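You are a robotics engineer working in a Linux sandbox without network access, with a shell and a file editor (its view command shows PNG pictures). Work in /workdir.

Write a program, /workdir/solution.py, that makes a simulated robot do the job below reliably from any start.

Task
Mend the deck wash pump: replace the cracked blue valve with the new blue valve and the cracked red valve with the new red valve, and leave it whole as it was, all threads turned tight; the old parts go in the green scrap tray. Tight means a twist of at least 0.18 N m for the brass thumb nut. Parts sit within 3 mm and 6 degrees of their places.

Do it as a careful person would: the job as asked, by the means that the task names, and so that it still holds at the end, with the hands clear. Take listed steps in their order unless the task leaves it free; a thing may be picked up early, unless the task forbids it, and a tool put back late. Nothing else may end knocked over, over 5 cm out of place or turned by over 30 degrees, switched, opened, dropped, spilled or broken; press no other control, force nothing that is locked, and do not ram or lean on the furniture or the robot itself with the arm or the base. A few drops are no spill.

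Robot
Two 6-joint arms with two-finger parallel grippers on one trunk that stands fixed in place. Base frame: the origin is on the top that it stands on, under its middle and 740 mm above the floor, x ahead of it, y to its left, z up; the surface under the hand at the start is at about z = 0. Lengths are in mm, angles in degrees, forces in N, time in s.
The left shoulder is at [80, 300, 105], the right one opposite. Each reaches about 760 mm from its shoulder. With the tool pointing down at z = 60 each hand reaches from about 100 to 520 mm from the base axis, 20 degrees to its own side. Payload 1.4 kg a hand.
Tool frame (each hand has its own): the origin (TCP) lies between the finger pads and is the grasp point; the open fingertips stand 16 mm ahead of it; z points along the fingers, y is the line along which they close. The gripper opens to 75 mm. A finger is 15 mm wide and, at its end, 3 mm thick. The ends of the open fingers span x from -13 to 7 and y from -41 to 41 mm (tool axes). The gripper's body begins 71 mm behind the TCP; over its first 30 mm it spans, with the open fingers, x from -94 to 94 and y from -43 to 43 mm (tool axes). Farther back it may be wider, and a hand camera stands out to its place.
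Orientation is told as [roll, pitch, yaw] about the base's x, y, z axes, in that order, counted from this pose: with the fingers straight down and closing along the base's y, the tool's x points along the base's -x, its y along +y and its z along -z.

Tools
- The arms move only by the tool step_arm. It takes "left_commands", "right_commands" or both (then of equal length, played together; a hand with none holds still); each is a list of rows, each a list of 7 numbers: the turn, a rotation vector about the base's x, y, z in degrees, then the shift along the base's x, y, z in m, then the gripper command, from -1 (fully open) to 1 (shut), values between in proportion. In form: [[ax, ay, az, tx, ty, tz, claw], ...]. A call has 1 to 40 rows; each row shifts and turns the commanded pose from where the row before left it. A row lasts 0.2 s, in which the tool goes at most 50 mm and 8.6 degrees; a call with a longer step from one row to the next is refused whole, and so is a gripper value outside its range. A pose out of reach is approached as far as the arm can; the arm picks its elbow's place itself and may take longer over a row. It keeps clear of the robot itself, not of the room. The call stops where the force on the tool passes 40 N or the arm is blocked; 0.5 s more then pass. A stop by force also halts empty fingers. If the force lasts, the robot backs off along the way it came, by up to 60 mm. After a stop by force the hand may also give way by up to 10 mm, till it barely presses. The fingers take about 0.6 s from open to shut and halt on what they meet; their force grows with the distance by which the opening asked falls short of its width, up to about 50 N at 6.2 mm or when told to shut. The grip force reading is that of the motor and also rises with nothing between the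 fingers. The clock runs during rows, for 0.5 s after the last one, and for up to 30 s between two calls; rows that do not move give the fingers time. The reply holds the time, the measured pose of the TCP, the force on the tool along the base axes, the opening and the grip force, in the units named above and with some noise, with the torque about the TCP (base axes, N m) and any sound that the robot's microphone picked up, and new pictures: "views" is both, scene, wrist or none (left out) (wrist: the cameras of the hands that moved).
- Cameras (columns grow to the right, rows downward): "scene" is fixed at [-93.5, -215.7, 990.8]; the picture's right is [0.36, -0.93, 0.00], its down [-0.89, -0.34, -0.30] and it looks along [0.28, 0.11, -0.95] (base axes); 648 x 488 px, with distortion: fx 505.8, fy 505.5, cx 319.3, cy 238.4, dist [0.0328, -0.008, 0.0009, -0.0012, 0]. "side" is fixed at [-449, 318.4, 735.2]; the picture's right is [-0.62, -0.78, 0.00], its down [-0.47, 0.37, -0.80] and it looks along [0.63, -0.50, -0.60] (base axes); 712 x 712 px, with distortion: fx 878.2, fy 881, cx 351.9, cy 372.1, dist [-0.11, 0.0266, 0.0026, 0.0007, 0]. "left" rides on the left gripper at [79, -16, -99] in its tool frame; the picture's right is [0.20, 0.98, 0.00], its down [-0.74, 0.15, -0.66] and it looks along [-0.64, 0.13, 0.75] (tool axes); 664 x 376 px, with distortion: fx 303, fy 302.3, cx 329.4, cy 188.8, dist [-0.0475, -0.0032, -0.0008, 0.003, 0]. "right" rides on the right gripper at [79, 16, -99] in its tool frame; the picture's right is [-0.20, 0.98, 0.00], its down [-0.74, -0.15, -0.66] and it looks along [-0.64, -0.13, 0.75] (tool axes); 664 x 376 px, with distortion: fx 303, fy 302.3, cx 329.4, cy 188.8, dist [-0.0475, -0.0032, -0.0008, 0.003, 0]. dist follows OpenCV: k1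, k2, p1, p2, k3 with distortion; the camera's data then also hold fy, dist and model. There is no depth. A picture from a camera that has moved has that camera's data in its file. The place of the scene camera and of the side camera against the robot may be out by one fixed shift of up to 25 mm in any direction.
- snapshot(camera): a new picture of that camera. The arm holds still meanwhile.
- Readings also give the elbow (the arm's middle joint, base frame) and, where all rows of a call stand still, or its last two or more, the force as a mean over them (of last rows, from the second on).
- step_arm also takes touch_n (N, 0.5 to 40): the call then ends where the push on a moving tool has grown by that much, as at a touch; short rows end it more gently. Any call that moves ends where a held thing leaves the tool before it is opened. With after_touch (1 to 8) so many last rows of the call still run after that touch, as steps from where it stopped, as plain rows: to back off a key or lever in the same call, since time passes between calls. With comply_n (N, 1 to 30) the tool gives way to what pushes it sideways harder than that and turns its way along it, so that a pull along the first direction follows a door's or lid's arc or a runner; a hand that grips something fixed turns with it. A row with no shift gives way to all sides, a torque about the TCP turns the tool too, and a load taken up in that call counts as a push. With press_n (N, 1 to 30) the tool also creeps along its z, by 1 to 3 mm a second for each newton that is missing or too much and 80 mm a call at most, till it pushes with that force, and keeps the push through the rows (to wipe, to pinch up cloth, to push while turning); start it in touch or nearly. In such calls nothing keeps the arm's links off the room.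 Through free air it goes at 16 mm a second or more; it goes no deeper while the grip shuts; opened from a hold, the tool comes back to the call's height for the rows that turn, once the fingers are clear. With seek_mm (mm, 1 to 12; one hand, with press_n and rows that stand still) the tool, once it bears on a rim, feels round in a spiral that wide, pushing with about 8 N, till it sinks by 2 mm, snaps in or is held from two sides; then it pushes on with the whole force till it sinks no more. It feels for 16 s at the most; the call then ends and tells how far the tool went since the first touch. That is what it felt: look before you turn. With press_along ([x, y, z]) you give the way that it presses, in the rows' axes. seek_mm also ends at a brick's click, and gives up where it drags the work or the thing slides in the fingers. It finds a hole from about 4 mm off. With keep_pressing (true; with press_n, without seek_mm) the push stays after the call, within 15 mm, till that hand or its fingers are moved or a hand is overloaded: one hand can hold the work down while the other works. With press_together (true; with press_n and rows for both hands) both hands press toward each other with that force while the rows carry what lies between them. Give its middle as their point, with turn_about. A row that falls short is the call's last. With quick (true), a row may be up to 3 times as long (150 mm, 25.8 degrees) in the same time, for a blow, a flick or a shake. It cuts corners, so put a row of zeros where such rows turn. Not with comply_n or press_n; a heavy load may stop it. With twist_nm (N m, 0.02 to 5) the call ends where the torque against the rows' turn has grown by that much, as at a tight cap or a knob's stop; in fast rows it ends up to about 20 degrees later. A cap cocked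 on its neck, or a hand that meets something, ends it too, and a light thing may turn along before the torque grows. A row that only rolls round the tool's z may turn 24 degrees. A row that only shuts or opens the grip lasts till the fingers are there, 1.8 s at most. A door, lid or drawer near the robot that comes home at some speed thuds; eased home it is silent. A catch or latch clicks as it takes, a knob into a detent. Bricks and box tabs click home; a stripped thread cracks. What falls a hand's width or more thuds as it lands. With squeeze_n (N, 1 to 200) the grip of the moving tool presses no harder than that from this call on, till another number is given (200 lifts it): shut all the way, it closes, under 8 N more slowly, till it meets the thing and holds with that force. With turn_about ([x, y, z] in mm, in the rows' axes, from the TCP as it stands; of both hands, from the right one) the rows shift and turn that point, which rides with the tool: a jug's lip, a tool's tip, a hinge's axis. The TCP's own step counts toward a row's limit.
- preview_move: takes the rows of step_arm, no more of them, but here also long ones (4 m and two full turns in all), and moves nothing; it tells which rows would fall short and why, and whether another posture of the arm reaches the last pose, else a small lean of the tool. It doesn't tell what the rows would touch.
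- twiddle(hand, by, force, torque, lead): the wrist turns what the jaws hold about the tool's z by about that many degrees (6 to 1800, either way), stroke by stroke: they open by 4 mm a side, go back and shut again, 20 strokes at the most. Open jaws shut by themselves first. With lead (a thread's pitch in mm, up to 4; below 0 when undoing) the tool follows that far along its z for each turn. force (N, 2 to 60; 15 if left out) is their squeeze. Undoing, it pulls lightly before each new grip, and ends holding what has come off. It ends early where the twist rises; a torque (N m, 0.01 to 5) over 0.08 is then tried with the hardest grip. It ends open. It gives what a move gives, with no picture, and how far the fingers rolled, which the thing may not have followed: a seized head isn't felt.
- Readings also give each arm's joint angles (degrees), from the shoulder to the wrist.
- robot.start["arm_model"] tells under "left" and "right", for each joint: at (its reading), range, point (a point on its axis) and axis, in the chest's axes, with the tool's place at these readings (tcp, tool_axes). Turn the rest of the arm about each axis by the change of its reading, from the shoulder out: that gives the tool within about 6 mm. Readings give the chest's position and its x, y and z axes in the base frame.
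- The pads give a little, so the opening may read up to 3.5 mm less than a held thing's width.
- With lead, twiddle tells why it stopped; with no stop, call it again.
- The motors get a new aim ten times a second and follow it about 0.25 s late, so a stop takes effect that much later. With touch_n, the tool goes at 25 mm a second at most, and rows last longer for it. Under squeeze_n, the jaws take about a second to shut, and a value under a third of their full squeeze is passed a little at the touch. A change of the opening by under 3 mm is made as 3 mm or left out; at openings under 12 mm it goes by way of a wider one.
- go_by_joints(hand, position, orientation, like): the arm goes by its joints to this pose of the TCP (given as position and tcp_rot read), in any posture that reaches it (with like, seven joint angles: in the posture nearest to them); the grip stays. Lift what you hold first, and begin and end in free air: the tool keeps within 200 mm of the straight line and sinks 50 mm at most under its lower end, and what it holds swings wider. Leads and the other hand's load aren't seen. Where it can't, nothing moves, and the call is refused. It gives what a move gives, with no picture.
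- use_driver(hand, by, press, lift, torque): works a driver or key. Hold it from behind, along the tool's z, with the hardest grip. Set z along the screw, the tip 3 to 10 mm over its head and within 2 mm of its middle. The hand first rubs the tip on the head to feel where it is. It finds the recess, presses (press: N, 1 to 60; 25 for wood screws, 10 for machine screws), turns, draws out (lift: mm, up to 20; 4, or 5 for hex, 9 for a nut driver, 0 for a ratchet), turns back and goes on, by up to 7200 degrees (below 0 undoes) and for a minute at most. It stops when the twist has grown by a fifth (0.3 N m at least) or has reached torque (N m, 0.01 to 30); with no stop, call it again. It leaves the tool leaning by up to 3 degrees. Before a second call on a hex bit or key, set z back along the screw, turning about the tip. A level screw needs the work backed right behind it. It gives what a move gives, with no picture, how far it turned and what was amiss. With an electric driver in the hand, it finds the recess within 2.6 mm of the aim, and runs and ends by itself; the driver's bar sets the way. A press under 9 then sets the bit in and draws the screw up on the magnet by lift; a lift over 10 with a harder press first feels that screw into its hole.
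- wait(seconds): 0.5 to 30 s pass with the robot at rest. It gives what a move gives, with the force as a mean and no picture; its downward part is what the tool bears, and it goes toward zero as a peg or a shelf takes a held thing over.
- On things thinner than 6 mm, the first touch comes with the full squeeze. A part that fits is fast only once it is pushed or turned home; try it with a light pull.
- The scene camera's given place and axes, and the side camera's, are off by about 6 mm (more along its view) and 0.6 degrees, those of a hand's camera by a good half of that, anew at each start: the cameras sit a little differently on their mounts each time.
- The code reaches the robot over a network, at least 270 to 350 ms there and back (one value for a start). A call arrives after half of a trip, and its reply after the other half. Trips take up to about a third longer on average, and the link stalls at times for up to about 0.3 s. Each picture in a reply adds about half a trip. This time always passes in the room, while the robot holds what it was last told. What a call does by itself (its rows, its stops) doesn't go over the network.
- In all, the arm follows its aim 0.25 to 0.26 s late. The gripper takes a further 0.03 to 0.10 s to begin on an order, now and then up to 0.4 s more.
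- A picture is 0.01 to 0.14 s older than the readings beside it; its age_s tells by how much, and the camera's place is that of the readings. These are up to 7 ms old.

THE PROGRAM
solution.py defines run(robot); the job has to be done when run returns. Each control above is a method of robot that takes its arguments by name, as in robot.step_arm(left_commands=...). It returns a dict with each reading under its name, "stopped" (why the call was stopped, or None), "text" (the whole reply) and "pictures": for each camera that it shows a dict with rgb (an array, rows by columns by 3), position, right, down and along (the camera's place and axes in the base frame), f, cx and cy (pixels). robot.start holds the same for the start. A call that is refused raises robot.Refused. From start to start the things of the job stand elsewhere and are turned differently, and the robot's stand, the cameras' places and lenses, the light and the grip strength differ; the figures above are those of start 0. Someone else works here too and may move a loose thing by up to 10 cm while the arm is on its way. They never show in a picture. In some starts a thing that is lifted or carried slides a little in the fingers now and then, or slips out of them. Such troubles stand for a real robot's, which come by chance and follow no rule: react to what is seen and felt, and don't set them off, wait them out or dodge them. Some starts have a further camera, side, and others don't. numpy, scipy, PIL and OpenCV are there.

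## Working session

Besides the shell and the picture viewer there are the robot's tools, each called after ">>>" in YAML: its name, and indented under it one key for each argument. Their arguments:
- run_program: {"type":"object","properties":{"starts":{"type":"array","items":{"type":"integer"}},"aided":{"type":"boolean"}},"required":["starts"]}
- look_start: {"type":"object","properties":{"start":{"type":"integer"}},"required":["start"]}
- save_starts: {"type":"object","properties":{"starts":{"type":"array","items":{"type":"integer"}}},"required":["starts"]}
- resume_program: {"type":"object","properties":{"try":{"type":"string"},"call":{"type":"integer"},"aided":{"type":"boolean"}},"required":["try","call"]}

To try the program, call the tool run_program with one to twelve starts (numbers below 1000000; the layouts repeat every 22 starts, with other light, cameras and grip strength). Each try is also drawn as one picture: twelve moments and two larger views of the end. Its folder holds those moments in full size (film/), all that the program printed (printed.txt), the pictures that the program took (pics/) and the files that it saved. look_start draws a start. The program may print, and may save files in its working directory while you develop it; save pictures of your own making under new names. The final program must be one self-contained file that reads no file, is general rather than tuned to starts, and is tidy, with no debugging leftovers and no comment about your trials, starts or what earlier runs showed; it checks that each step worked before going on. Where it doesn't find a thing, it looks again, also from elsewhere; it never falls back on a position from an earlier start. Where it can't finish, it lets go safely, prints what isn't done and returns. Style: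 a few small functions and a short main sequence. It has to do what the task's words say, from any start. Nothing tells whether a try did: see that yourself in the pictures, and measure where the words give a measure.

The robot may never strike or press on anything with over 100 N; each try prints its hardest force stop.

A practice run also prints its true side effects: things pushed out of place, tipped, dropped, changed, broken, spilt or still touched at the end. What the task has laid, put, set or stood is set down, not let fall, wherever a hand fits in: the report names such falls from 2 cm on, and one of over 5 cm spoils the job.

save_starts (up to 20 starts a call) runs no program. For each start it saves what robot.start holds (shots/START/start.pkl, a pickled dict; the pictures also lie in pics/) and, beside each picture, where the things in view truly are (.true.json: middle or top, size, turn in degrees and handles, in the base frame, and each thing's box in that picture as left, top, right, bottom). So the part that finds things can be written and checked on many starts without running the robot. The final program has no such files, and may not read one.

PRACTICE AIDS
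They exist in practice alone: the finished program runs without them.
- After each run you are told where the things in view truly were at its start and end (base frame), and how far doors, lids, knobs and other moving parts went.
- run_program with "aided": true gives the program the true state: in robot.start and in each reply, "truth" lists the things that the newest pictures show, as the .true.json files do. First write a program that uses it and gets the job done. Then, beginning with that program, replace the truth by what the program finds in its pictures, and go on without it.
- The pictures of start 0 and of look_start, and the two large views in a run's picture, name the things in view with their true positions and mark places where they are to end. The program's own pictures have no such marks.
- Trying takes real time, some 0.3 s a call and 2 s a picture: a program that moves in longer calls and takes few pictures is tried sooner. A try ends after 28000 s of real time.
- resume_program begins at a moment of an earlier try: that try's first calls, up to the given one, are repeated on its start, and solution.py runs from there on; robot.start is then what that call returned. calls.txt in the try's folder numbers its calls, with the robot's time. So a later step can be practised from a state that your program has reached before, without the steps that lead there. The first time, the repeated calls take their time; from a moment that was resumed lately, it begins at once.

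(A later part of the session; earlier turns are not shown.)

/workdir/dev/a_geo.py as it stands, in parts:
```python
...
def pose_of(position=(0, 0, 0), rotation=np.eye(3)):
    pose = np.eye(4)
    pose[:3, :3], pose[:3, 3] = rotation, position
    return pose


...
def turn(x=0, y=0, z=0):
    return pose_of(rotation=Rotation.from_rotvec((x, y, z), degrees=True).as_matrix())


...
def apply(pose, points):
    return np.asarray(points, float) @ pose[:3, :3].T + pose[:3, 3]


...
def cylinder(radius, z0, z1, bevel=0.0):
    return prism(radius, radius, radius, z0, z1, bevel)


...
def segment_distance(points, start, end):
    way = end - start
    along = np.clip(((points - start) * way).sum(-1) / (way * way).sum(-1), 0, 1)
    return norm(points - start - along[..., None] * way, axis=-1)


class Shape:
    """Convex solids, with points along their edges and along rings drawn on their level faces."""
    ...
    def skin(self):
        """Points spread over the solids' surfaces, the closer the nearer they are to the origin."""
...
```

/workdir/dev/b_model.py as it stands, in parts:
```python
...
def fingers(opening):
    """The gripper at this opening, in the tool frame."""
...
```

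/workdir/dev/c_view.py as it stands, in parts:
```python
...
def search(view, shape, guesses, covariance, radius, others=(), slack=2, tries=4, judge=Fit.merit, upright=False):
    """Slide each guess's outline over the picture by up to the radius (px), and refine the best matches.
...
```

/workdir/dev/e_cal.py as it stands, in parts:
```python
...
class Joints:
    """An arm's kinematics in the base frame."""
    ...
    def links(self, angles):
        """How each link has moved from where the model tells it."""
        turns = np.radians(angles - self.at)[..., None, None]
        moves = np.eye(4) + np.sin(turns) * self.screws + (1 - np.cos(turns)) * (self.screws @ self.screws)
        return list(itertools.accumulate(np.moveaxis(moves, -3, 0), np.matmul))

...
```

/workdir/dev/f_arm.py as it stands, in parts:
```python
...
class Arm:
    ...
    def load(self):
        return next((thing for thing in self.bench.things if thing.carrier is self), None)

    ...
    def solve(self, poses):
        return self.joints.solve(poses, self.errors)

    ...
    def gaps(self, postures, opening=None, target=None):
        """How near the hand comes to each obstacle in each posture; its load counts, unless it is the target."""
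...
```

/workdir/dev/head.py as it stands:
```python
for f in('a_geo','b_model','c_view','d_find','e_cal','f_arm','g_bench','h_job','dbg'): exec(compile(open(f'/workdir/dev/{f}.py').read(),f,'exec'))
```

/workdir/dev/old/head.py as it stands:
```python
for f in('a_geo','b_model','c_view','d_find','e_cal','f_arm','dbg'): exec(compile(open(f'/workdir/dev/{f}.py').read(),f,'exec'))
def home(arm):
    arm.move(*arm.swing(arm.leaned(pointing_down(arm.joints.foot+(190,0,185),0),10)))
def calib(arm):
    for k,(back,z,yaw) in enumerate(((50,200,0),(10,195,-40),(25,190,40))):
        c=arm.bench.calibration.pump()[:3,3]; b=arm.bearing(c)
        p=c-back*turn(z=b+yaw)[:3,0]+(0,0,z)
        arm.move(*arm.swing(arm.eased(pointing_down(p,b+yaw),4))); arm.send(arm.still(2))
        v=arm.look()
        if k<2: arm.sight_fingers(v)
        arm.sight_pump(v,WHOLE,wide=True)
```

```bash
cd /workdir; cat dev/c_view.py dev/d_find.py dev/e_cal.py
```

```text
# ---------------------------------------------------------------- pictures

class View:
    """An undistorted picture with its camera's pose and the things known to stand in the way."""

    def __init__(self, picture):
        self.lens = np.array([[picture["f"], 0, picture["cx"]],
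                              [0, picture.get("fy", picture["f"]), picture["cy"]], [0, 0, 1]], float)
        self.size = picture["rgb"].shape[1::-1]
        maps = cv2.initUndistortRectifyMap(self.lens, np.array(picture.get("dist", np.zeros(5)), float), None,
                                           self.lens, self.size, cv2.CV_32FC1)
        self.rgb = cv2.remap(np.ascontiguousarray(picture["rgb"]), *maps, cv2.INTER_CUBIC, borderMode=cv2.BORDER_REPLICATE)
        self.smooth = cv2.GaussianBlur(self.rgb.astype(np.float32), (0, 0), 0.6)
        self.hues = -np.diff(np.log(cv2.GaussianBlur(self.smooth, (0, 0), 0.6) + 6), axis=2)
        axes = Rotation.from_matrix(np.c_[picture["right"], picture["down"], picture["along"]]).as_matrix()
        self.told = self.camera = pose_of(picture["position"], axes)
        self.blockers = []

    def project(self, points):
        local = apply(inv(self.camera), points)
        return (local / np.maximum(local[..., 2:], 1e-3)) @ self.lens[:2].T

    def at_height(self, pixels, z):
        rays = np.c_[pixels, np.ones(len(pixels))] @ (self.camera[:3, :3] @ inv(self.lens)).T
        return self.camera[:3, 3] + rays * (z - self.camera[2, 3]) / np.minimum(rays[:, 2:], -1e-3)

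    @functools.lru_cache(8)
    def mask(self, colour):
        """Where the picture has this colour."""
        warm, yellow = self.hues.transpose(2, 0, 1)
        return {"glare": (self.smooth.min(2) > 140) & (yellow < 0.12) | (self.smooth[..., :2].min(2) > 240),
                "red": (warm > 0.48) & (yellow < 0.1 + 0.4 * warm) & (yellow > -0.2),
                "blue": (warm < -0.12) & (yellow < -0.22) & (warm + yellow < -0.45),
                "green": (warm < -0.07) & (yellow > 0.03) & (self.smooth[..., 1] > 30),
                "grey": (np.abs(warm + yellow) < 0.27) | (self.smooth.max(2) < 80),
                "brass": (warm > -0.1) & (warm < 0.5) & (yellow > 0.62)}[colour]

    def sample(self, image, points):
        columns, rows = np.round(self.project(points)).astype(int).T
        return image[rows, columns]

    def blobs(self, colour, z):
        """The patches of this colour as (place at the height z, area in square mm)."""
        _, _, stats, middles = cv2.connectedComponentsWithStats(self.mask(colour).astype(np.uint8))
        kept = 1 + np.flatnonzero(stats[1:, 4] >= 5)
        places = self.at_height(middles[kept], z)
        return zip(places, stats[kept, 4] * (apply(inv(self.camera), places)[:, 2] / self.lens[0, 0]) ** 2)

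    def sees(self, points, others=(), margin=-0.3, border=4):
        """Which points lie in the picture and are hidden neither by the blockers nor by the others."""
        pixels = self.project(points)
        seen = np.all((pixels > border) & (pixels < np.array(self.size) - 1 - border), 1)
        for things, grow in ((others, margin), (self.blockers, 1.2)):
            for shape, pose in things:
                back = inv(pose)
                seen[seen] = ~shape.hides(apply(back, points[seen]), apply(back, self.camera[:3, 3]), grow)
        return seen

    def overlap(self, shape, pose, colour, others):
        """How well (0 to 1) the shape's picture and the coloured patch there agree, where both can be seen."""
        drawn = np.zeros(self.size[::-1], np.uint8)
        for corners in shape.corners:
            pixels = np.clip(self.project(apply(pose, corners)), -2000, 2000)
            cv2.fillConvexPoly(drawn, cv2.convexHull(pixels.round().astype(np.int32)), 1)
        size = np.sqrt(drawn.sum())
        rows, columns = (k[::int(size ** 2 / 600) + 1] for k in np.nonzero(cv2.dilate(drawn, np.ones((int(size / 2) + 1,) * 2))))
        seen = self.sees(self.at_height(np.c_[columns, rows], apply(pose, shape.skin)[:, 2].mean() + 3), others)
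        drawn, coloured, glare = (image[rows, columns][seen] for image in (drawn > 0, self.mask(colour), self.mask("glare")))
        coloured = coloured & (drawn | (colour != "grey"))
        return (drawn & coloured).sum() / (np.maximum(coloured, drawn * (1 - 0.75 * glare)).sum() + 5)

    def contour(self, shape, pose, others):
        """The shape's visible edge points (in its own frame), their pixels, normals and weights."""
        points, steps = shape.outline(apply(inv(pose), self.camera[:3, 3]))
        seen = self.sees(apply(pose, points), [(shape, pose), *others])
        points, steps = points[seen], steps[seen]
        pixels = self.project(apply(pose, points))
        along = self.project(apply(pose, points + steps)) - pixels
        length = norm(along, axis=1) + 1e-9
        return points, pixels, along[:, ::-1] * (1, -1) / length[:, None], np.minimum(length / 4, 1.5)

    def nearest_edges(self, pixels, normals, reach):
        """How far along each normal the likeliest edge lies, and how clear (0 to 1) it is."""
        steps = np.arange(-reach - 1.5, reach + 1.6, 0.5)
        line = pixels[:, None] + normals[:, None] * steps[:, None]
        side = normals[:, None, ::-1] * (1, -1)
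        left, middle, right = (cv2.remap(self.smooth, (line + k * side).astype(np.float32), None, cv2.INTER_LINEAR,
                                         borderMode=cv2.BORDER_REPLICATE) for k in (-1, 0, 1))
        profile = (left + middle + right) / 3
        across = norm(profile[:, 2:] - profile[:, :-2], axis=2)
        along = norm(right - left, axis=2)[:, 2:-2] / 2
        before, here, after = across[:, :-2], across[:, 1:-1], across[:, 2:]
        clear = np.maximum(here - along, 0) / (4 + 0.04 * profile[:, 2:-2].mean(2))
        clear = np.where((here >= before) & (here > after), clear ** 2 / (1 + clear ** 2), 0)
        best = np.arange(len(pixels)), np.argmax(clear * here ** 0.3 * np.exp(-(steps[2:-2] / reach) ** 2), 1)
        fraction = (before - after)[best] / np.minimum((before - 2 * here + after)[best], -1e-6) / 2
        return steps[2:-2][best[1]] + 0.5 * np.clip(fraction, -1, 1), clear[best]

    @functools.lru_cache(4)
    def direction_maps(self, slack):
        """For eight directions, how clear an edge that faces that way is within the slack of each pixel."""
        soft = cv2.GaussianBlur(self.smooth, (0, 0), 0.7)
        dx, dy = (cv2.Sobel(soft, -1, *order) / 8 for order in ((1, 0), (0, 1)))
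        xx, yy, xy = (dx * dx).sum(2), (dy * dy).sum(2), (dx * dy).sum(2)
        angle, power = np.arctan2(2 * xy, xx - yy) / 2, (xx + yy) / (4 + 0.04 * soft.mean(2)) ** 2
        maps = [(power / (1 + power) * np.cos(angle - k * np.pi / 8) ** 8).astype(np.float32) for k in range(8)]
        near = [cv2.dilate(m, np.ones((2 * slack + 1,) * 2)) for m in maps]
        return [cv2.GaussianBlur(m, (0, 0), 0.4 * slack) - 0.7 * cv2.blur(m, (10 * slack + 5,) * 2) for m in near]


class Fit:
    """A shape's pose found in a picture, the information in it, and the share and amount of edge that agrees."""

    def __init__(self, pose, information=np.zeros((6, 6)), share=0.0, amount=0.0):
        self.pose, self.information, self.share, self.amount = pose, information, share, amount

    def merit(self):
        return self.share * self.amount


def refine(view, shape, guess, covariance, others=(), reaches=(5, 3, 2, 1.5), start=None):
    """Pull the shape's edges onto the picture's, held to the guess by its covariance (a twist in its own frame)."""
    pose, prior = guess if start is None else start, inv(covariance)
    for reach in reaches:
        points, pixels, normals, length = view.contour(shape, pose, others)
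        if len(points) < 8:
            return Fit(guess)
        offsets, clear = view.nearest_edges(pixels, normals, reach)
        targets = pixels + normals * offsets[:, None]
        for _ in range(3):
            relative = inv(view.camera) @ pose
            local = apply(relative, points)
            flat = local[:, :2] / local[:, 2:]
            errors = ((targets - flat * view.lens.diagonal()[:2] - view.lens[:2, 2]) * normals).sum(1)
            pull = normals * view.lens.diagonal()[:2] / local[:, 2:]
            pull = np.c_[pull, -(pull * flat).sum(1)] @ relative[:3, :3]
            slope = np.c_[np.radians(np.cross(points, pull)), pull]
            agree = clear / (1 + (errors / (0.5 * reach)) ** 2) ** 2
            weighted = slope.T * agree * length / (0.6 * reach) ** 2
            information = weighted @ slope
            step = np.linalg.solve(information + prior, weighted @ errors - prior @ to_twist(inv(guess) @ pose))
            pose = pose @ from_twist(step)
    amount = (agree * length).sum()
    return Fit(pose, information, amount / length.sum(), amount)


def search(view, shape, guesses, covariance, radius, others=(), slack=2, tries=4, judge=Fit.merit, upright=False):
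    """Slide each guess's outline over the picture by up to the radius (px), and refine the best matches.

    The covariance is about the shape's own axes or, if upright, about those of the base."""
    pad = radius + 5
    maps = [np.pad(m, pad) for m in view.direction_maps(slack)]
    found = []
    for guess in guesses:
        _, pixels, normals, length = view.contour(shape, guess, others)
        if len(pixels) < 8:
            continue
        picks = np.searchsorted(np.cumsum(length), (np.arange(120) + 0.5) / 120 * length.sum())
        bins = np.round(np.arctan2(normals[picks, 1], normals[picks, 0]) * 8 / np.pi).astype(int) % 8
        score = sum(maps[b][v:v + 2 * radius + 1:slack, u:u + 2 * radius + 1:slack]
                    for b, (u, v) in zip(bins, np.round(pixels[picks]).astype(int) + 5))
        row, column = np.unravel_index(score.argmax(), score.shape)
        found.append((score.max(), guess, pixels.mean(0), np.array([column, row]) * slack - radius))
    fits = []
    for _, guess, middle, slide in sorted(found, key=lambda f: -f[0])[:tries]:
        axes = np.kron(np.eye(2), guess[:3, :3] if upright else np.eye(3))
        own = axes.T @ covariance @ axes
        fits.append(refine(view, shape, slid(view, guess, own, middle, slide), own, others, (2 * slack + 2, 4, 3, 2, 1.5)))
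    return max(fits, key=judge, default=Fit(guesses[0]))


def slid(view, pose, covariance, middle, slide):
    """The likeliest change of the pose that moves its picture, round the middle pixel, by the slide."""
    depth = apply(inv(view.camera), pose[:3, 3])[2]
    pixels = middle + 25 * np.array([(1, 0), (-1, 0), (0, 1), (0, -1)])
    points = apply(inv(pose) @ view.camera, np.c_[pixels, np.ones(4)] @ inv(view.lens).T * depth)

    def misfit(twist):
        moved = view.project(apply(pose @ from_twist(twist), points))
        return np.r_[(moved - pixels - slide).ravel(), np.linalg.solve(np.linalg.cholesky(covariance), twist)]

    return pose @ from_twist(least_squares(misfit, np.zeros(6), max_nfev=6).x)


def hunt(view, shape, guess, covariance, others=()):
    """The best fit when the guess may be far off, by ever narrower rounds of random guesses."""
    best, random = Fit(guess), np.random.default_rng(0)
    for scale, radius, slack, count, tries in ((1.3, 100, 4, 100, 8), (0.7, 40, 3, 30, 4), (0.4, 12, 2, 20, 3)):
        twists = random.multivariate_normal(np.zeros(6), covariance * scale ** 2, count)
        guesses = [best.pose] + [best.pose @ from_twist(twist) for twist in twists]
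        best = max(best, search(view, shape, guesses, covariance, radius, others, slack, tries), key=Fit.merit)
    return best


def find_pump(view):
    """The whole pump's fit in a distant picture, tried at each likely pair of hose ports or of nuts."""
    def spots(colour, z):
        return [place for place, area in view.blobs(colour, z) if 60 < area < 1200 and norm(place[:2]) < 450]

    pairs = [(a, b, PORT_Y) for a in spots("red", PORT_Z) for b in spots("blue", PORT_Z) if abs(norm(a - b) - 2 * PORT_X) < 12]
    nuts = spots("brass", HEAD_TOP + 12)
    pairs += [(a, b, 0) for a in nuts for b in nuts if abs(norm(a - b) - 2 * STUD_X) < 12]
    guesses = [shift(*(a + b)[:2] / 2) @ turn(z=heading(a - b) + flip) @ shift(y=-y) for a, b, y in pairs
               for flip in ((0, 180) if y else (0,))]
    guesses = [g @ turn(z=yaw) for g in guesses for yaw in (-5, 0, 5)] or [np.eye(4)]
    return search(view, WHOLE_PUMP, guesses, spread(0.3, 0.3, 5, 15, 15, 1), 12, slack=1, tries=6)


# ---------------------------------------------------------------- where the hands truly are

class Joints:
    """An arm's kinematics in the base frame."""

    def __init__(self, model, chest):
        self.used = [i for i, axis in enumerate(model["axis"]) if any(axis)]
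        self.at, self.range, axes, points = (np.array(model[key], float)[self.used] for key in ("at", "range", "axis", "point"))
        axes, self.points = axes / norm(axes, axis=1, keepdims=True), points + chest
        self.foot, self.sense = self.points[0] * (1, 1, 0), axes[0, 2]
        self.tool = pose_of(model["tcp"] + chest, Rotation.from_matrix(np.transpose(model["tool_axes"])).as_matrix())
        self.screws = np.zeros((6, 4, 4))
        self.screws[:, :3, :3], self.screws[:, :3, 3] = np.cross(np.eye(3), axes[:, None]), np.cross(self.points, axes)

    def links(self, angles):
        """How each link has moved from where the model tells it."""
        turns = np.radians(angles - self.at)[..., None, None]
        moves = np.eye(4) + np.sin(turns) * self.screws + (1 - np.cos(turns)) * (self.screws @ self.screws)
        return list(itertools.accumulate(np.moveaxis(moves, -3, 0), np.matmul))

    def forward(self, angles):
        return self.links(angles)[-1] @ self.tool

    def bent(self, angles, errors):
        """The tool's true pose at these readings, given six joint offsets and the sag of three joints."""
        reach = (norm(self.forward(angles)[..., :2, 3] - self.foot[:2], axis=-1) - 280) / 100
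        lean = (180 - angles[..., 1:4].sum(-1)) / 20
        true = angles + errors[:6]
        true[..., 1:4] += np.stack([reach, reach, lean], -1) * errors[6:9]
        return self.forward(true)

    def correction(self, angles, errors):
        return self.bent(angles, errors) @ inv(self.forward(angles))

    def solve(self, poses, errors):
        """The readings at which the tool truly has these poses, elbow up; far out of range where there are none."""
        poses = np.asarray(poses)
        bearing = heading((poses @ (-44, 0, -166, 1))[:, :3].T - self.foot[:, None])
        angles = np.tile([0.0, 0, 115, 65, 90, 0], (len(poses), 1))
        angles[:, 0], angles[:, 5] = self.sense * bearing, self.sense * wrap(bearing - heading(-poses[:, :, 0].T))
        nudges, back = np.vstack([np.zeros(6), np.eye(6) * 0.01]), inv(poses)[:, None]
        busy = np.arange(len(poses))
        for _ in range(14):
            misses = to_twist(back[busy] @ self.bent(angles[busy, None] + nudges, errors))
            slope = (misses[:, 1:] - misses[:, :1]) / 0.01
            step = np.linalg.solve(slope @ slope.transpose(0, 2, 1) + 1e-6 * np.eye(6), slope @ misses[:, 0, :, None])[..., 0]
            angles[busy] -= step * 30 / np.maximum(np.abs(step).max(1, keepdims=True), 30)
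            busy = busy[norm(misses[:, 0], axis=1) > 0.3]
            if not len(busy):
                break
        angles[busy] = 180
        return angles

    def slack(self, angles):
        """By how many degrees the joints stay inside their ranges."""
        return np.minimum(angles - self.range[:, 0], self.range[:, 1] - angles).min(-1)


class Calibration:
    """A Kalman filter for both arms' joint errors and camera mounts and for the pump's place."""

    MEAN = np.array([0] * 6 + [0.15, 0.1, 0] + [0] * 6, float)
    SIGMA = np.array([2, 0.8, 0.9, 2.5, 2, 3, 0.1, 0.1, 0.1, 0.25, 0.25, 0.25, 3, 3, 3])
    DRIFT = spread(*([0.03] * 6 + [0] * 9) * 2, 0.05, 0.1, 0.1)
    PLAY = spread(0.1, 0.1, 0.12, 0.35, 0.35, 0.3)

    def __init__(self, joints):
        self.joints = joints
        self.values = np.r_[self.MEAN, self.MEAN, 0, 0, 0]
        self.covariance = spread(*self.SIGMA, *self.SIGMA, 0, 0, 0)

    def move_pump(self, pose, doubt):
        """Let the pump stand about here, give or take so many millimetres more."""
        self.values[30:] = heading(pose[:, 0]), *pose[:2, 3]
        self.covariance[30:, 30:] += spread(doubt / 3, doubt, doubt)

    def errors(self, side, values=None):
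        return (self.values if values is None else values)[15 * (side == "left"):][:15]

    def pump(self, values=None):
        yaw, x, y = (self.values if values is None else values)[30:]
        return shift(x, y) @ turn(z=yaw)

    def camera(self, side, angles, told, values=None):
        errors = self.errors(side, values)
        return self.joints[side].correction(angles, errors) @ told @ from_twist(errors[9:])

    def slopes(self, function):
        """A function of the values and its derivatives by them."""
        here = function(self.values)
        return here, np.array([function(self.values + d) - here for d in np.eye(33) * 1e-3]).T / 1e-3

    def expect(self, predict, tool):
        """The covariance of the pump's predicted pose in a camera, and the part of it that is the joints' play."""
        back = inv(predict(self.values))
        _, slope = self.slopes(lambda values: to_twist(back @ predict(values)))
        offset = inv(tool) @ self.pump()
        lever = np.array([to_twist(inv(offset) @ from_twist(d) @ offset) for d in np.eye(6) * 1e-3]).T / 1e-3
        play = lever @ self.PLAY @ lever.T
        return slope @ self.covariance @ slope.T + play, play

    def add(self, predict, seen, noise):
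        """Take in a pose seen in a camera, given how the values predict it."""
        before, prior = self.values, self.covariance + self.DRIFT
        for _ in range(3):
            miss, slope = self.slopes(lambda values: to_twist(inv(seen) @ predict(values)))
            miss = miss + slope @ (before - self.values)
            total = slope @ prior @ slope.T + noise
            gain = prior @ slope.T @ inv(total + noise * max(miss @ inv(total) @ miss / 15 - 1, 0))
            self.values = before - gain @ miss
        self.covariance = prior - gain @ slope @ prior
        self.covariance = (self.covariance + self.covariance.T) / 2
```

```bash
cd /workdir; cat dev/t_prev2.py; cat dev/t_smoke.py; cat dev/sub.py; ls runs | tail -20; ls cases; cat dev/t_cover.py
```

```text
import os,sys,re; os.makedirs('/tmp/off',exist_ok=True); os.chdir('/tmp/off'); exec(open('/workdir/dev/head.py').read())
T,Q,bad,pole,tx,m=pickle.load(open('/workdir/cases/prev.dat','rb')); J=Joints(m['right'],np.array([0,0,105.]))
body=np.array(["body" in t and "(row 1:" not in t for t in tx]); ok=~bad|body; T,Q,bad,pole=T[ok],Q[ok],bad[ok],pole[ok]; print(len(T),bad.mean(), J.points)
L=J.links(Q); parts={'fing':fingers(30).skin[fingers(30).skin[:,2]>-47],'body':fingers(30).skin[fingers(30).skin[:,2]<=-47],'wrist':WRIST.skin[WRIST.skin[:,0]<50],'cam':WRIST.skin[WRIST.skin[:,0]>50]}
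sh,el=(L[1][:,None,:3]@np.r_[J.points[k],1] for k in (1,2)); F={}
for n,s in parts.items():
    P=s@T[:,:3,:3].transpose(0,2,1)+T[:,None,:3,3]
    F[n+'-foot']=segment_distance(P,J.foot,J.foot+90*UP).min(-1); F[n+'-sh']=norm(P-sh,axis=-1).min(-1); F[n+'-upper']=segment_distance(P,sh,el).min(-1)
    for k,g in enumerate(POLE.gaps(P)): F[f'{n}-pole{k}']=g
w4,w5=(L[k-1][:,None,:3]@np.r_[J.points[k],1] for k in (3,4))
for n,P in (('w4',w4),('w5',w5),('fore',el+(w4-el)*np.linspace(0,1,12)[:,None]),('upper',sh+(el-sh)*np.linspace(0,1,12)[:,None])):
    F[n+'-pole']=np.minimum(segment_distance(P,np.zeros(3),105*UP),segment_distance(P,105*UP,np.array([-190,0,700.]))).min(-1)
    F[n+'-sh']=norm(P-sh,axis=-1).min(-1)
for n,s in parts.items():
    P=s@T[:,:3,:3].transpose(0,2,1)+T[:,None,:3,3]; F[n+'-fore']=segment_distance(P,el,w4).min(-1); F[n+'-w']=segment_distance(P,w4,w5).min(-1); F[n+'-z']=P[...,2].min(-1)
for j in range(6): F[f'q{j+1}']=Q[:,j]; F[f'-q{j+1}']=-Q[:,j]
for nm,k in (('all',pole|True),('pole',pole),('foot',~pole)):
    print(nm,k.sum(),bad[k].mean()); left=k.copy()
    for it in range(9):
        best=max(((bad[left&(f<t)].sum()-2*(~bad[left&(f<t)]).sum(),n,t) for n,f in F.items() for t in range(-180,180)))
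        _,n,t=best; sel=left&(F[n]<t); print('  ',n,t,'catches',bad[sel].sum(),'of',sel.sum()); left&=~sel
    print('   left bad',bad[left].sum(),'of',left.sum())
0 and print({n:np.percentile(f[~bad],[0,1,3]).round(0).tolist() for n,f in F.items()})
import os,sys; os.makedirs('/tmp/off',exist_ok=True); os.chdir('/tmp/off'); exec(open('/workdir/dev/head.py').read())
import json,glob
DEBUG=lambda *a,**k:None
class F:
    Refused=KeyError
    def __init__(s,st):
        s.start=st; s.r={k:v for k,v in st.items()}; s.J={h:Joints(st['arm_model'][h],np.array(st['chest position'])) for h in('left','right')}
        s.cmd={h:s.J[h].forward(np.array(st[h+'_joint angles'])[s.J[h].used]) for h in s.J}; s.mount={h:inv(s.cmd[h])@View(st['pictures'][h]).told for h in s.J}; s.twists=0
    def preview_move(s,**k):
        R=np.array(list(k.values())[0]); assert len(R)<=40 and norm(R[:,:3],axis=1).sum()<720; return {'text':''}
    def wait(s,**k): return s.r
    def snapshot(s,camera):
        p=dict(s.start['pictures'][camera])
        if camera in s.J: C=s.cmd[camera]@s.mount[camera]; p.update(position=C[:3,3],right=C[:3,0],down=C[:3,1],along=C[:3,2])
        return {'pictures':{camera:p}}
    def step_arm(s,**k):
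        h='left' if 'left_commands' in k else 'right'; T=s.cmd[h].copy(); R=k[h+'_commands']; assert len(R)<=40
        for w in R:
            assert norm(w[3:6])<=.05 and norm(w[:3])<=(25.8 if k.get('quick') else 8.6); T[:3,:3]=turn(*w[:3])[:3,:3]@T[:3,:3]; T[:3,3]+=np.array(w[3:6])*1000
        s.cmd[h]=T; q=s.J[h].solve([T],np.zeros(15))[0]; assert s.J[h].slack(q)>-1,q
        w=(1-R[-1][6])*37.5
        if w<1: w=CUR[1].grip.width
        s.twists+='twist_nm' in k
        s.r.update({h+'_position':T[:3,3].round(1).tolist(),h+'_tcp_rot':Rotation.from_matrix((T@TOOL_DOWN)[:3,:3]).as_euler('xyz',degrees=True),h+'_joint angles':np.insert(q,2,0),h+'_grip_width':w,
            h+'_ft_force':[0,0,-9*(CUR[0]=='fasten')],h+'_wrist_torque':[0,0,.4],'stopped':'asked' if 'twist_nm' in k and s.twists%9==0 else None,'text':'','time_s':round(s.r['time_s']+.2*len(R)+.9,1)})
        return s.r
sight_fingers=lambda *a:None
sight_pump=lambda arm,view,wide=False:arm.bench.pump.pose
real_fit=fit_thing
def fit_thing(view,thing,guesses,*a): return Fit(guesses[0],share=.6)
def discover(arm,view,thing):
    P=TH.get(thing.name.replace('scrap','green scrap'))
    if view.sees(P[None,:3,3],arm.bench.scenery(thing))[0]: thing.put(P); return True
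    return False
def note_bare_table(b,view):
    seen=view.sees(TABLE,b.scenery(),3)&(norm(TABLE-view.camera[:3,3],axis=1)<430); L=apply(inv(TH['pump leaflet']),TABLE[seen])
    b.bare[seen]=~((np.abs(L[:,0])<210)&(L[:,1]>-97))&(TABLE[seen,1]>-470)
CUR=['']
for s in map(int,sys.argv[1:]):
    st=pickle.load(open(f'/workdir/shots/{s}/start.pkl','rb')); TH={}
    for f in glob.glob(f'/workdir/shots/{s}/pics/*.true.json'):
        for t in json.load(open(f))['things']:
            if 'centre' in t: TH[t['name']]=shift(*t['centre'][:2])@turn(z=t['yaw'])
    find_pump=lambda v:Fit(TH['black pump head'],share=1,amount=1)
    B=Bench(Rec(F(st))); t0=time.time(); line=str(s)
    try:
        for k,x in enumerate(steps(B)):
            CUR[:]=x[0].__name__,x[2] if len(x)>2 else None; persist(*x)
            if 'park' in CUR[0]: line+=f' {x[2].pose[:2,3]}'
    except Trouble as e: line+=f' step {k} {CUR[0]} {e}'
    print(line,B.reply['time_s'],f'{time.time()-t0:.0f}s',flush=True)
def sub(p,*pairs):
    p='/workdir/'+p; s=open(p).read()
    for a,b in pairs:
        assert a in s,a
        s=s.replace(a,b)
    open(p,'w').write(s)
017_start1
017_start10
017_start3
017_start5
017_start7
017_start9
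018_start0
018_start1
018_start3
018_start9
019_start0
019_start1
020_start11
020_start13
020_start15
020_start17
020_start18
020_start21
020_start5
020_start8
018_start0.pkl
018_start1.pkl
018_start3.pkl
018_start9.pkl
old
prev.dat
"""t_cover.py START: map of the best grasp cost for a valve all over the table"""
import os,sys,glob,json; os.makedirs('/tmp/off',exist_ok=True); os.chdir('/tmp/off'); exec(open('/workdir/dev/head.py').read())
s=int(sys.argv[1]); st=pickle.load(open(f'/workdir/shots/{s}/start.pkl','rb')); TH={}
for f in glob.glob(f'/workdir/shots/{s}/pics/*.true.json'):
    for t in json.load(open(f))['things']:
        if 'centre' in t: TH[t['name']]=shift(*t['centre'][:2])@turn(z=t['yaw'])
B=Bench(type('R',(),{'start':st})); B.calibration.move_pump(TH['black pump head'],1); B.tray.put(TH['green scrap tray']); B.head.put(shift(300,300)); [n.put(shift(300,200)) for n in B.nuts]
B.things=[B.tray,B.new[0]]; v=B.new[0]; v.grip=v.grips[0]; arm=getattr(B,sys.argv[2])
for x in range(-120,261,20):
    line=f'{x:4d} '
    for y in range(20,-361,-20):
        v.put(shift(x,y)); P=np.array([[[x,y,z] for z in (5,20)]],float)
        g=min([np.min(sh.gaps(apply(inv(p),P))) for sh,p in B.scenery(v)+[(POLE,np.eye(4)),(TRAY,B.tray.pose)]]+[norm(P[0,0]-B.right.joints.foot)-40])
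        if g<14: line+='  #'; continue
        got=[]; arm.travel=lambda q,t:got.append(np.vstack([q,t])) or True
        poses,costs=grasps(v)
        try: i,l=arm.approach(v.pose@poses,costs,30,30,v); gp=arm.gaps(got[0],30,v)[:,1:].min(); line+='  .' if costs[i]<3 and gp>8 else f'{min(gp,9):2.0f}'+('s' if abs(poses[i][2,1])>.1 else 'l')
        except Trouble: line+=' XX'
    print(line,flush=True)
```

```bash
cd /workdir; grep -c preview runs/020_start11/out.txt; grep preview runs/020_start11/out.txt | sed -n '1p;5p;30p;100p;200p' | cut -c1-200; cat > dev/t_prev3.py <<'E'
import os,sys,re,glob; os.makedirs('/tmp/off',exist_ok=True); os.chdir('/tmp/off'); exec(open('/workdir/dev/head.py').read())
def calls(p):
    f=open(p,'rb')
    while True:
        try: yield pickle.load(f)
        except EOFError: return
out=[]; shown=0
for d in sorted(glob.glob('/workdir/runs/020_*')):
    st=None
    for n,k,r in calls(d+'/log.pkl'):
        if n=='start': st=dict(r); J={s:Joints(r['arm_model'][s],np.array(r['chest position'])) for s in('left','right')}
        elif n=='preview_move':
            if shown<3 and 'short' in r['text'] and '11' in d: print(r['text'][:900]); print({a:b for a,b in r.items() if a not in('text','pictures')}); shown+=1
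        else: st.update({a:b for a,b in r.items() if a!='pictures'})
E
python dev/t_prev3.py
```

```text
329
  #40 preview 26 short: row 26 (row 26: the arm would meet the robot's body; short by 11.0 mm and 0.0 degrees; no clear posture reaches the last 
  #44 preview 23 short: row 18, 19, 20, 21, 22, 23 (row 18: the arm would meet the robot's body; short by 3.0 mm and 1.0 degrees; no clear postur
  #93 preview 16 short: row 14, 15, 16 (row 14: the arm would meet the robot's body; short by 8.0 mm and 0.0 degrees; no clear posture reaches th
  #163 preview 24 short: row 22, 23, 24 (row 22: the arm would meet the robot's body; short by 5.0 mm and 0.0 degrees; no clear posture reaches th
  #299 preview 22 short: row 20, 21, 22 (row 20: the arm would meet the robot's body; short by 12.0 mm and 0.0 degrees; no clear posture reaches t
right hand would fall short: row 26 (row 26: the arm would meet the robot's body; short by 11.0 mm and 0.0 degrees; no clear posture reaches the last pose from here; it does with the tool turned by [13.0, 4.0, 6.0] degrees about the base axes)
{'stopped': None, 'right hand would fall short': "row 26 (row 26: the arm would meet the robot's body; short by 11.0 mm and 0.0 degrees; no clear posture reaches the last pose from here; it does with the tool turned by [13.0, 4.0, 6.0] degrees about the base axes)", 'truth': [{'name': 'deck wash pump', 'centre': [156.0, -46.0, 65.0], 'size': [148.0, 109.0, 129.0], 'yaw': -103.0, 'tilt': 0, 'foot_top_z': [0.0, 129.0]}, {'name': 'new blue valve', 'centre': [49.0, -79.0, 13.0], 'size': [24.0, 24.0, 25.0], 'yaw': -100.0, 'tilt': 0, 'foot_top_z': [0.0, 25.0]}, {'name': 'new red valve', 'centre': [87.0, -175.0, 13.0], 'size': [24.0, 24.0, 25.0], 'yaw': -128.0, 'tilt': 0, 'foot_top_z': [0.0, 25.0]}, {'name': 'black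 pump head', 'centre': [158.0, -47.0, 120.0], 'size': [148.0, 56.0, 40.0], 'yaw': -103.0, 'tilt': 0, 'foot_top_z': [100.0, 140.0]}, {'name': 'brass thumb nut', 'centre': [171.0, 10.0, 130.0], 'size': [28.0, 27.0, 15.0], 'yaw': -103.0, 'tilt': 0, 'foot_top_z': [122.0, 137.0]}, {'name': 'brass thumb nut', 'centre': [146.0, -103.0, 130.0], 'size': [28.0, 27.0, 15.0], 'yaw': -103.0, 'tilt': 0, 'foot_top_z': [122.0, 137.0]}, {'name': 'green scrap tray', 'top': [221.0, -246.0, 4.0], 'size': [100.0, 80.0], 'yaw': 77.0}, {'name': 'green scrap tray', 'centre': [221.0, -246.0, 13.0], 'size': [110.0, 90.0, 25.0], 'yaw': -103.0, 'tilt': 0, 'foot_top_z': [0.0, 25.0]}, {'name': 'pump leaflet', 'centre': [503.0, 7.0, 133.0], 'size': [420.0, 193.0, 265.0], 'yaw': -98.0, 'tilt': 0, 'foot_top_z': [0.0, 265.0]}, {'name': 'purple plug', 'centre': [256.0, -523.0, 7.0], 'size': [15.0, 15.0, 50.0], 'yaw': 0.0, 'tilt': 90, 'foot_top_z': [-3.0, 17.0]}, {'name': 'grey plug', 'centre': [213.0, -547.0, 7.0], 'size': [15.0, 15.0, 50.0], 'yaw': 0.0, 'tilt': 90, 'foot_top_z': [-3.0, 17.0]}, {'name': 'brown plug', 'centre': [342.0, -523.0, 7.0], 'size': [15.0, 15.0, 50.0], 'yaw': 0.0, 'tilt': 90, 'foot_top_z': [-3.0, 17.0]}, {'name': 'orange plug', 'centre': [299.0, -547.0, 7.0], 'size': [15.0, 15.0, 50.0], 'yaw': 0.0, 'tilt': 90, 'foot_top_z': [-3.0, 17.0]}]}
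right hand would fall short: row 27 (row 27: the arm would meet the robot's body; short by 13.0 mm and 0.0 degrees; no clear posture reaches the last pose from here; it does with the tool turned by [13.0, 4.0, 6.0] degrees about the base axes)
{'stopped': None, 'right hand would fall short': "row 27 (row 27: the arm would meet the robot's body; short by 13.0 mm and 0.0 degrees; no clear posture reaches the last pose from here; it does with the tool turned by [13.0, 4.0, 6.0] degrees about the base axes)", 'truth': [{'name': 'deck wash pump', 'centre': [156.0, -46.0, 65.0], 'size': [148.0, 109.0, 129.0], 'yaw': -103.0, 'tilt': 0, 'foot_top_z': [0.0, 129.0]}, {'name': 'new blue valve', 'centre': [49.0, -79.0, 13.0], 'size': [24.0, 24.0, 25.0], 'yaw': -100.0, 'tilt': 0, 'foot_top_z': [0.0, 25.0]}, {'name': 'new red valve', 'centre': [87.0, -175.0, 13.0], 'size': [24.0, 24.0, 25.0], 'yaw': -128.0, 'tilt': 0, 'foot_top_z': [0.0, 25.0]}, {'name': 'black pump head', 'centre': [158.0, -47.0, 120.0], 'size': [148.0, 56.0, 40.0], 'yaw': -103.0, 'tilt': 0, 'foot_top_z': [100.0, 140.0]}, {'name': 'brass thumb nut', 'centre': [171.0, 10.0, 130.0], 'size': [28.0, 27.0, 15.0], 'yaw': -103.0, 'tilt': 0, 'foot_top_z': [122.0, 137.0]}, {'name': 'brass thumb nut', 'centre': [146.0, -103.0, 130.0], 'size': [28.0, 27.0, 15.0], 'yaw': -103.0, 'tilt': 0, 'foot_top_z': [122.0, 137.0]}, {'name': 'green scrap tray', 'top': [221.0, -246.0, 4.0], 'size': [100.0, 80.0], 'yaw': 77.0}, {'name': 'green scrap tray', 'centre': [221.0, -246.0, 13.0], 'size': [110.0, 90.0, 25.0], 'yaw': -103.0, 'tilt': 0, 'foot_top_z': [0.0, 25.0]}, {'name': 'pump leaflet', 'centre': [503.0, 7.0, 133.0], 'size': [420.0, 193.0, 265.0], 'yaw': -98.0, 'tilt': 0, 'foot_top_z': [0.0, 265.0]}, {'name': 'purple plug', 'centre': [256.0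, -523.0, 7.0], 'size': [15.0, 15.0, 50.0], 'yaw': 0.0, 'tilt': 90, 'foot_top_z': [-3.0, 17.0]}, {'name': 'grey plug', 'centre': [213.0, -547.0, 7.0], 'size': [15.0, 15.0, 50.0], 'yaw': 0.0, 'tilt': 90, 'foot_top_z': [-3.0, 17.0]}, {'name': 'brown plug', 'centre': [342.0, -523.0, 7.0], 'size': [15.0, 15.0, 50.0], 'yaw': 0.0, 'tilt': 90, 'foot_top_z': [-3.0, 17.0]}, {'name': 'orange plug', 'centre': [299.0, -547.0, 7.0], 'size': [15.0, 15.0, 50.0], 'yaw': 0.0, 'tilt': 90, 'foot_top_z': [-3.0, 17.0]}]}
right hand would fall short: row 26, 27 (row 26: the arm would meet the robot's body; short by 3.0 mm and 0.0 degrees; no clear posture reaches the last pose from here; it does with the tool turned by [22.0, -20.0, 1.0] degrees about the base axes)
{'stopped': None, 'right hand would fall short': "row 26, 27 (row 26: the arm would meet the robot's body; short by 3.0 mm and 0.0 degrees; no clear posture reaches the last pose from here; it does with the tool turned by [22.0, -20.0, 1.0] degrees about the base axes)", 'truth': [{'name': 'deck wash pump', 'centre': [156.0, -46.0, 65.0], 'size': [148.0, 109.0, 129.0], 'yaw': -103.0, 'tilt': 0, 'foot_top_z': [0.0, 129.0]}, {'name': 'new blue valve', 'centre': [49.0, -79.0, 13.0], 'size': [24.0, 24.0, 25.0], 'yaw': -100.0, 'tilt': 0, 'foot_top_z': [0.0, 25.0]}, {'name': 'new red valve', 'centre': [87.0, -175.0, 13.0], 'size': [24.0, 24.0, 25.0], 'yaw': -128.0, 'tilt': 0, 'foot_top_z': [0.0, 25.0]}, {'name': 'black pump head', 'centre': [158.0, -47.0, 120.0], 'size': [148.0, 56.0, 40.0], 'yaw': -103.0, 'tilt': 0, 'foot_top_z': [100.0, 140.0]}, {'name': 'brass thumb nut', 'centre': [171.0, 10.0, 130.0], 'size': [28.0, 27.0, 15.0], 'yaw': -103.0, 'tilt': 0, 'foot_top_z': [122.0, 137.0]}, {'name': 'brass thumb nut', 'centre': [146.0, -103.0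, 130.0], 'size': [28.0, 27.0, 15.0], 'yaw': -103.0, 'tilt': 0, 'foot_top_z': [122.0, 137.0]}, {'name': 'green scrap tray', 'top': [221.0, -246.0, 4.0], 'size': [100.0, 80.0], 'yaw': 77.0}, {'name': 'green scrap tray', 'centre': [221.0, -246.0, 13.0], 'size': [110.0, 90.0, 25.0], 'yaw': -103.0, 'tilt': 0, 'foot_top_z': [0.0, 25.0]}, {'name': 'pump leaflet', 'centre': [503.0, 7.0, 133.0], 'size': [420.0, 193.0, 265.0], 'yaw': -98.0, 'tilt': 0, 'foot_top_z': [0.0, 265.0]}, {'name': 'purple plug', 'centre': [256.0, -523.0, 7.0], 'size': [15.0, 15.0, 50.0], 'yaw': 0.0, 'tilt': 90, 'foot_top_z': [-3.0, 17.0]}, {'name': 'grey plug', 'centre': [213.0, -547.0, 7.0], 'size': [15.0, 15.0, 50.0], 'yaw': 0.0, 'tilt': 90, 'foot_top_z': [-3.0, 17.0]}, {'name': 'brown plug', 'centre': [342.0, -523.0, 7.0], 'size': [15.0, 15.0, 50.0], 'yaw': 0.0, 'tilt': 90, 'foot_top_z': [-3.0, 17.0]}, {'name': 'orange plug', 'centre': [299.0, -547.0, 7.0], 'size': [15.0, 15.0, 50.0], 'yaw': 0.0, 'tilt': 90, 'foot_top_z': [-3.0, 17.0]}]}
```

```bash
cd /workdir; cat dev/crop.py dev/mont.py; ls shots/11/pics; cat > dev/t_prev3.py <<'E'
import os,sys,re,glob; os.makedirs('/tmp/off',exist_ok=True); os.chdir('/tmp/off'); exec(open('/workdir/dev/head.py').read())
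def calls(p):
    f=open(p,'rb')
    while True:
        try: yield pickle.load(f)
        except EOFError: return
out=[]
for d in sorted(glob.glob('/workdir/runs/020_*')+glob.glob('/workdir/runs/018_*')):
    st=None
    for n,k,r in calls(d+'/log.pkl'):
        if n=='start': st=dict(r); J={s:Joints(r['arm_model'][s],np.array(r['chest position'])) for s in('left','right')}
        elif n=='preview_move':
            h='left' if 'left_commands' in k else 'right'
            T=pose_of(st[h+'_position'],Rotation.from_euler('xyz',st[h+'_tcp_rot'],degrees=True).as_matrix())@TOOL_DOWN; P=[]
            for w in k[h+'_commands']:
                T=T.copy(); T[:3,:3]=turn(*w[:3])[:3,:3]@T[:3,:3]; T[:3,3]+=np.array(w[3:6])*1000; P.append(T)
            m=re.search(r"\(row (\d+): ([^;]*); short by ([\d.]+) mm",r['text'])
            out.append(dict(run=d[-11:],h=h,P=np.array(P),row=int(m[1])-1 if m else None,why=m and m[2],short=m and float(m[3]),w=st[h+'_grip_width'],claw=k[h+'_commands'][0][6],J=J[h]))
        else: st.update({a:b for a,b in r.items() if a!='pictures'})
for o in out: o['Q']=o['J'].solve(o['P'],np.zeros(15)); o['J']=None
pickle.dump(out,open('/workdir/cases/prev3.dat','wb'))
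print(Counter((o['run'],o['h'],o['why']) for o in out))
E
python dev/t_prev3.py
```

```text
import sys,cv2,numpy as np
# crop.py cols size zoom file... : crops round the green overlay
cols,size,zoom=int(sys.argv[1]),int(sys.argv[2]),float(sys.argv[3]); out=[]
for f in sys.argv[4:]:
    im=cv2.imread(f); g=(im[...,1].astype(int)-np.maximum(im[...,0],im[...,2])>90); v,u=np.nonzero(g)
    c=(np.median(u),np.median(v)) if len(u) else (im.shape[1]/2,im.shape[0]/2)
    t=cv2.resize(cv2.getRectSubPix(im,(size,size),c),None,fx=zoom,fy=zoom,interpolation=cv2.INTER_CUBIC); cv2.putText(t,f.split('/')[1][4:]+' '+f[-8:-4],(2,12),0,.45,(0,255,255)); out.append(t)
out+=[out[0]*0]*(-len(out)%cols); cv2.imwrite('/workdir/view/m.png',np.vstack([np.hstack(out[i:i+cols]) for i in range(0,len(out),cols)]))
import sys
from PIL import Image, ImageDraw
def mont(out,files,cols=2,scale=1.0):
    ims=[Image.open(f).convert('RGB') for f in files]
    ims=[i.resize((int(i.width*scale),int(i.height*scale)),Image.LANCZOS) for i in ims]
    w=max(i.width for i in ims);h=max(i.height for i in ims)
    W=Image.new('RGB',(w*cols,h*((len(ims)+cols-1)//cols)))
    for k,i in enumerate(ims):
        ImageDraw.Draw(i).text((3,3),files[k].split('/')[-1],fill=(0,255,0))
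        W.paste(i,((k%cols)*w,(k//cols)*h))
    W.save(out)
if __name__=='__main__':
    mont('/workdir/view/m.png',sys.argv[3:],int(sys.argv[1]),float(sys.argv[2]))
000_left.json
000_left.png
000_left.true.json
000_right.json
000_right.png
000_right.true.json
000_scene.json
000_scene.png
000_scene.true.json
000_side.json
000_side.png
000_side.true.json
Counter({('020_start11', 'right', "the arm would meet the robot's body"): 246, ('020_start13', 'right', "the arm would meet the robot's body"): 138, ('020_start11', 'left', 'the arm would meet the other arm'): 48, ('/018_start3', 'right', None): 43, ('/018_start9', 'left', None): 32, ('/020_start8', 'right', "the arm would meet the robot's body"): 28, ('020_start15', 'left', "the arm would meet the robot's body"): 27, ('/018_start1', 'right', None): 22, ('/018_start9', 'right', None): 22, ('020_start11', 'left', 'joint 4 at its end (1 is at the shoulder)'): 20, ('/018_start1', 'left', None): 19, ('/018_start0', 'right', None): 18, ('020_start13', 'right', None): 17, ('020_start15', 'left', None): 16, ('020_start11', 'left', "the arm would meet the robot's body"): 15, ('020_start17', 'right', None): 15, ('/018_start0', 'left', None): 14, ('020_start11', 'left', None): 13, ('/018_start3', 'left', None): 12, ('020_start18', 'right', None): 12, ('020_start21', 'right', None): 12, ('/020_start5', 'right', None): 12, ('020_start11', 'right', None): 11, ('/020_start8', 'right', None): 11, ('/018_start3', 'right', "the arm would meet the robot's body"): 10, ('020_start15', 'right', None): 8, ('020_start18', 'right', "the arm would meet the robot's body"): 8, ('020_start13', 'left', None): 5, ('020_start17', 'left', None): 5, ('020_start18', 'left', None): 5, ('020_start21', 'left', None): 5, ('/020_start5', 'left', None): 5, ('/020_start8',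 'left', None): 5, ('020_start15', 'left', 'the arm would meet the other arm'): 2, ('020_start17', 'right', "the arm would meet the robot's body"): 2})
```

```bash
cd /workdir; cat > /tmp/v.py <<'E'
import cv2,numpy as np
a=cv2.imread('shots/11/pics/000_scene.png'); b=cv2.imread('shots/11/pics/000_side.png')
g=lambda im:(255*(im/255.)**.7).astype(np.uint8)
a=cv2.resize(g(a[200:488,250:560]),None,fx=2.2,fy=2.2,interpolation=cv2.INTER_CUBIC); b=cv2.resize(g(b),(a.shape[0],a.shape[0]),interpolation=cv2.INTER_AREA)
cv2.imwrite('view/m.png',np.hstack([a,b]))
E
python /tmp/v.py
```

```text
(no output)
```

View /workdir/view/m.png

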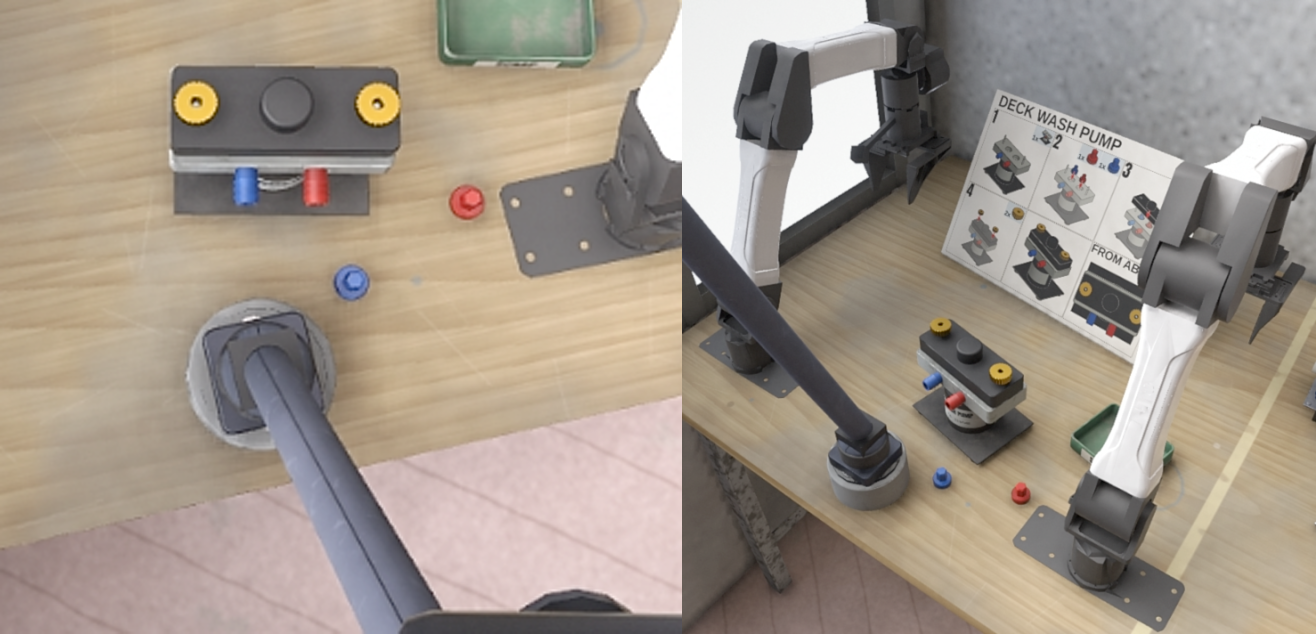

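```bash
cd /workdir; cat > dev/t_prev4.py <<'E'
import os,sys,re; os.makedirs('/tmp/off',exist_ok=True); os.chdir('/tmp/off'); exec(open('/workdir/dev/head.py').read())
out=pickle.load(open('/workdir/cases/prev3.dat','rb')); T0_,Q0,bad0,pole,tx,m=pickle.load(open('/workdir/cases/prev.dat','rb')); J=Joints(m['right'],np.array([0,0,105.]))
T,Q,bad,W,R=[],[],[],[],[]
for o in out:
    if o['h']!='right': continue
    r=o['row']
    if r is None: ks=[(len(o['P'])-1,0),(len(o['P'])-2,0)]
    elif 'body' in o['why']: ks=[(r,1)]+[(r-1,0)]*(r>0)
    for k,b in ks:
        if k>=0: T.append(o['P'][k]); Q.append(o['Q'][k]); bad.append(b); W.append(o['w']); R.append(o['run'][-2:])
n1=len(T)
body=np.array(["body" in t and "(row 1:" not in t for t in tx]); ok=~bad0|body
T=np.vstack([T,T0_[ok]]); Q=np.vstack([Q,Q0[ok]]); bad=np.r_[bad,bad0[ok]]>0; W=np.r_[W,[30]*ok.sum()]; R=np.array(R+['s']*ok.sum()); print(n1,len(T),Counter(W.round(-1)))
L=J.links(Q); sh,el=(L[1][:,None,:3]@np.r_[J.points[k],1] for k in (1,2)); F={}
def part(n,w):
    s=fingers(int(w)).skin
    return {'fing':s[s[:,2]>-47],'body':s[s[:,2]<=-47],'wrist':WRIST.skin[WRIST.skin[:,0]<50],'cam':WRIST.skin[WRIST.skin[:,0]>50]}[n]
H={f'hull{z}':Shape([],plain=[np.vstack([box((-36,36),(-100,100),(0,2)),cylinder(35,z,z)])+J.foot]) for z in (20,45,67)}
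H['plate']=Shape([],plain=[box((-36,36),(-100,100),(0,2))+J.foot]); H['box20']=Shape([],plain=[box((-36,36),(-100,100),(0,20))+J.foot]); H['box45']=Shape([],plain=[box((-36,36),(-100,100),(0,45))+J.foot])
w4,w5=(L[k-1][:,None,:3]@np.r_[J.points[k],1] for k in (3,4))
for n in('fing','body','wrist','cam'):
    G={}
    for i in range(len(T)):
        P=apply(T[i],part(n,round(W[i],-1)))[None]
        g={'foot':segment_distance(P,J.foot,J.foot+90*UP).min(),'sh':norm(P-sh[i],axis=-1).min(),'upper':segment_distance(P,sh[i],el[i]).min(),'fore':segment_distance(P,el[i],w4[i]).min(),'z':P[...,2].min()}
        for k,x in enumerate(POLE.gaps(P)): g[f'pole{k}']=x[0]
        for k,h in H.items(): g[k]=h.gaps(P)[0][0]
        for k,x in g.items(): G.setdefault(n+'-'+k,[]).append(x)
    F.update({k:np.array(v) for k,v in G.items()})
for n,P in (('w4',w4),('w5',w5),('fore',el+(w4-el)*np.linspace(0,1,12)[:,None]),('upper',sh+(el-sh)*np.linspace(0,1,12)[:,None])):
    F[n+'-pole']=np.minimum(segment_distance(P,np.zeros(3),105*UP),segment_distance(P,105*UP,np.array([-190,0,700.]))).min(-1)
    F[n+'-sh']=norm(P-sh,axis=-1).min(-1)
for j in range(6): F[f'q{j+1}']=Q[:,j]; F[f'-q{j+1}']=-Q[:,j]
pickle.dump((T,Q,bad,W,R,F),open('/tmp/F.dat','wb'))
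left=np.ones(len(T),bool)
for it in range(10):
    _,n,t=max(((bad[left&(f<t)].sum()-3*(~bad[left&(f<t)]).sum(),n,t) for n,f in F.items() for t in range(-180,180)))
    sel=left&(F[n]<t); print('  ',n,t,'catches',bad[sel].sum(),'of',sel.sum(),dict(Counter(map(str,R[sel&bad])))); left&=~sel
print('   left bad',bad[left].sum(),'of',left.sum(),dict(Counter(map(str,R[left&bad]))))
E
python dev/t_prev4.py
```

```text
1270 2091 Counter({np.float64(30.0): 1159, np.float64(80.0): 410, np.float64(40.0): 306, np.float64(70.0): 148, np.float64(10.0): 68})
   fing-box45 11 catches 431 of 451 {'t3': 10, '11': 236, '13': 97, '18': 4, 't8': 26, 's': 58}
   fing-pole0 7 catches 93 of 94 {'11': 1, '13': 6, '18': 4, 's': 82}
   fore-pole 75 catches 56 of 56 {'s': 56}
   w5-pole 74 catches 33 of 39 {'11': 2, '13': 4, '17': 2, 't8': 2, 's': 23}
   cam-foot 63 catches 18 of 19 {'s': 18}
   cam-pole2 1 catches 8 of 8 {'s': 8}
   wrist-box45 27 catches 6 of 6 {'s': 6}
   body-pole2 0 catches 5 of 5 {'s': 5}
   wrist-foot 84 catches 9 of 11 {'s': 9}
   fing-pole2 17 catches 2 of 2 {'13': 2}
   left bad 89 of 1400 {'11': 7, '13': 29, 's': 53}
```

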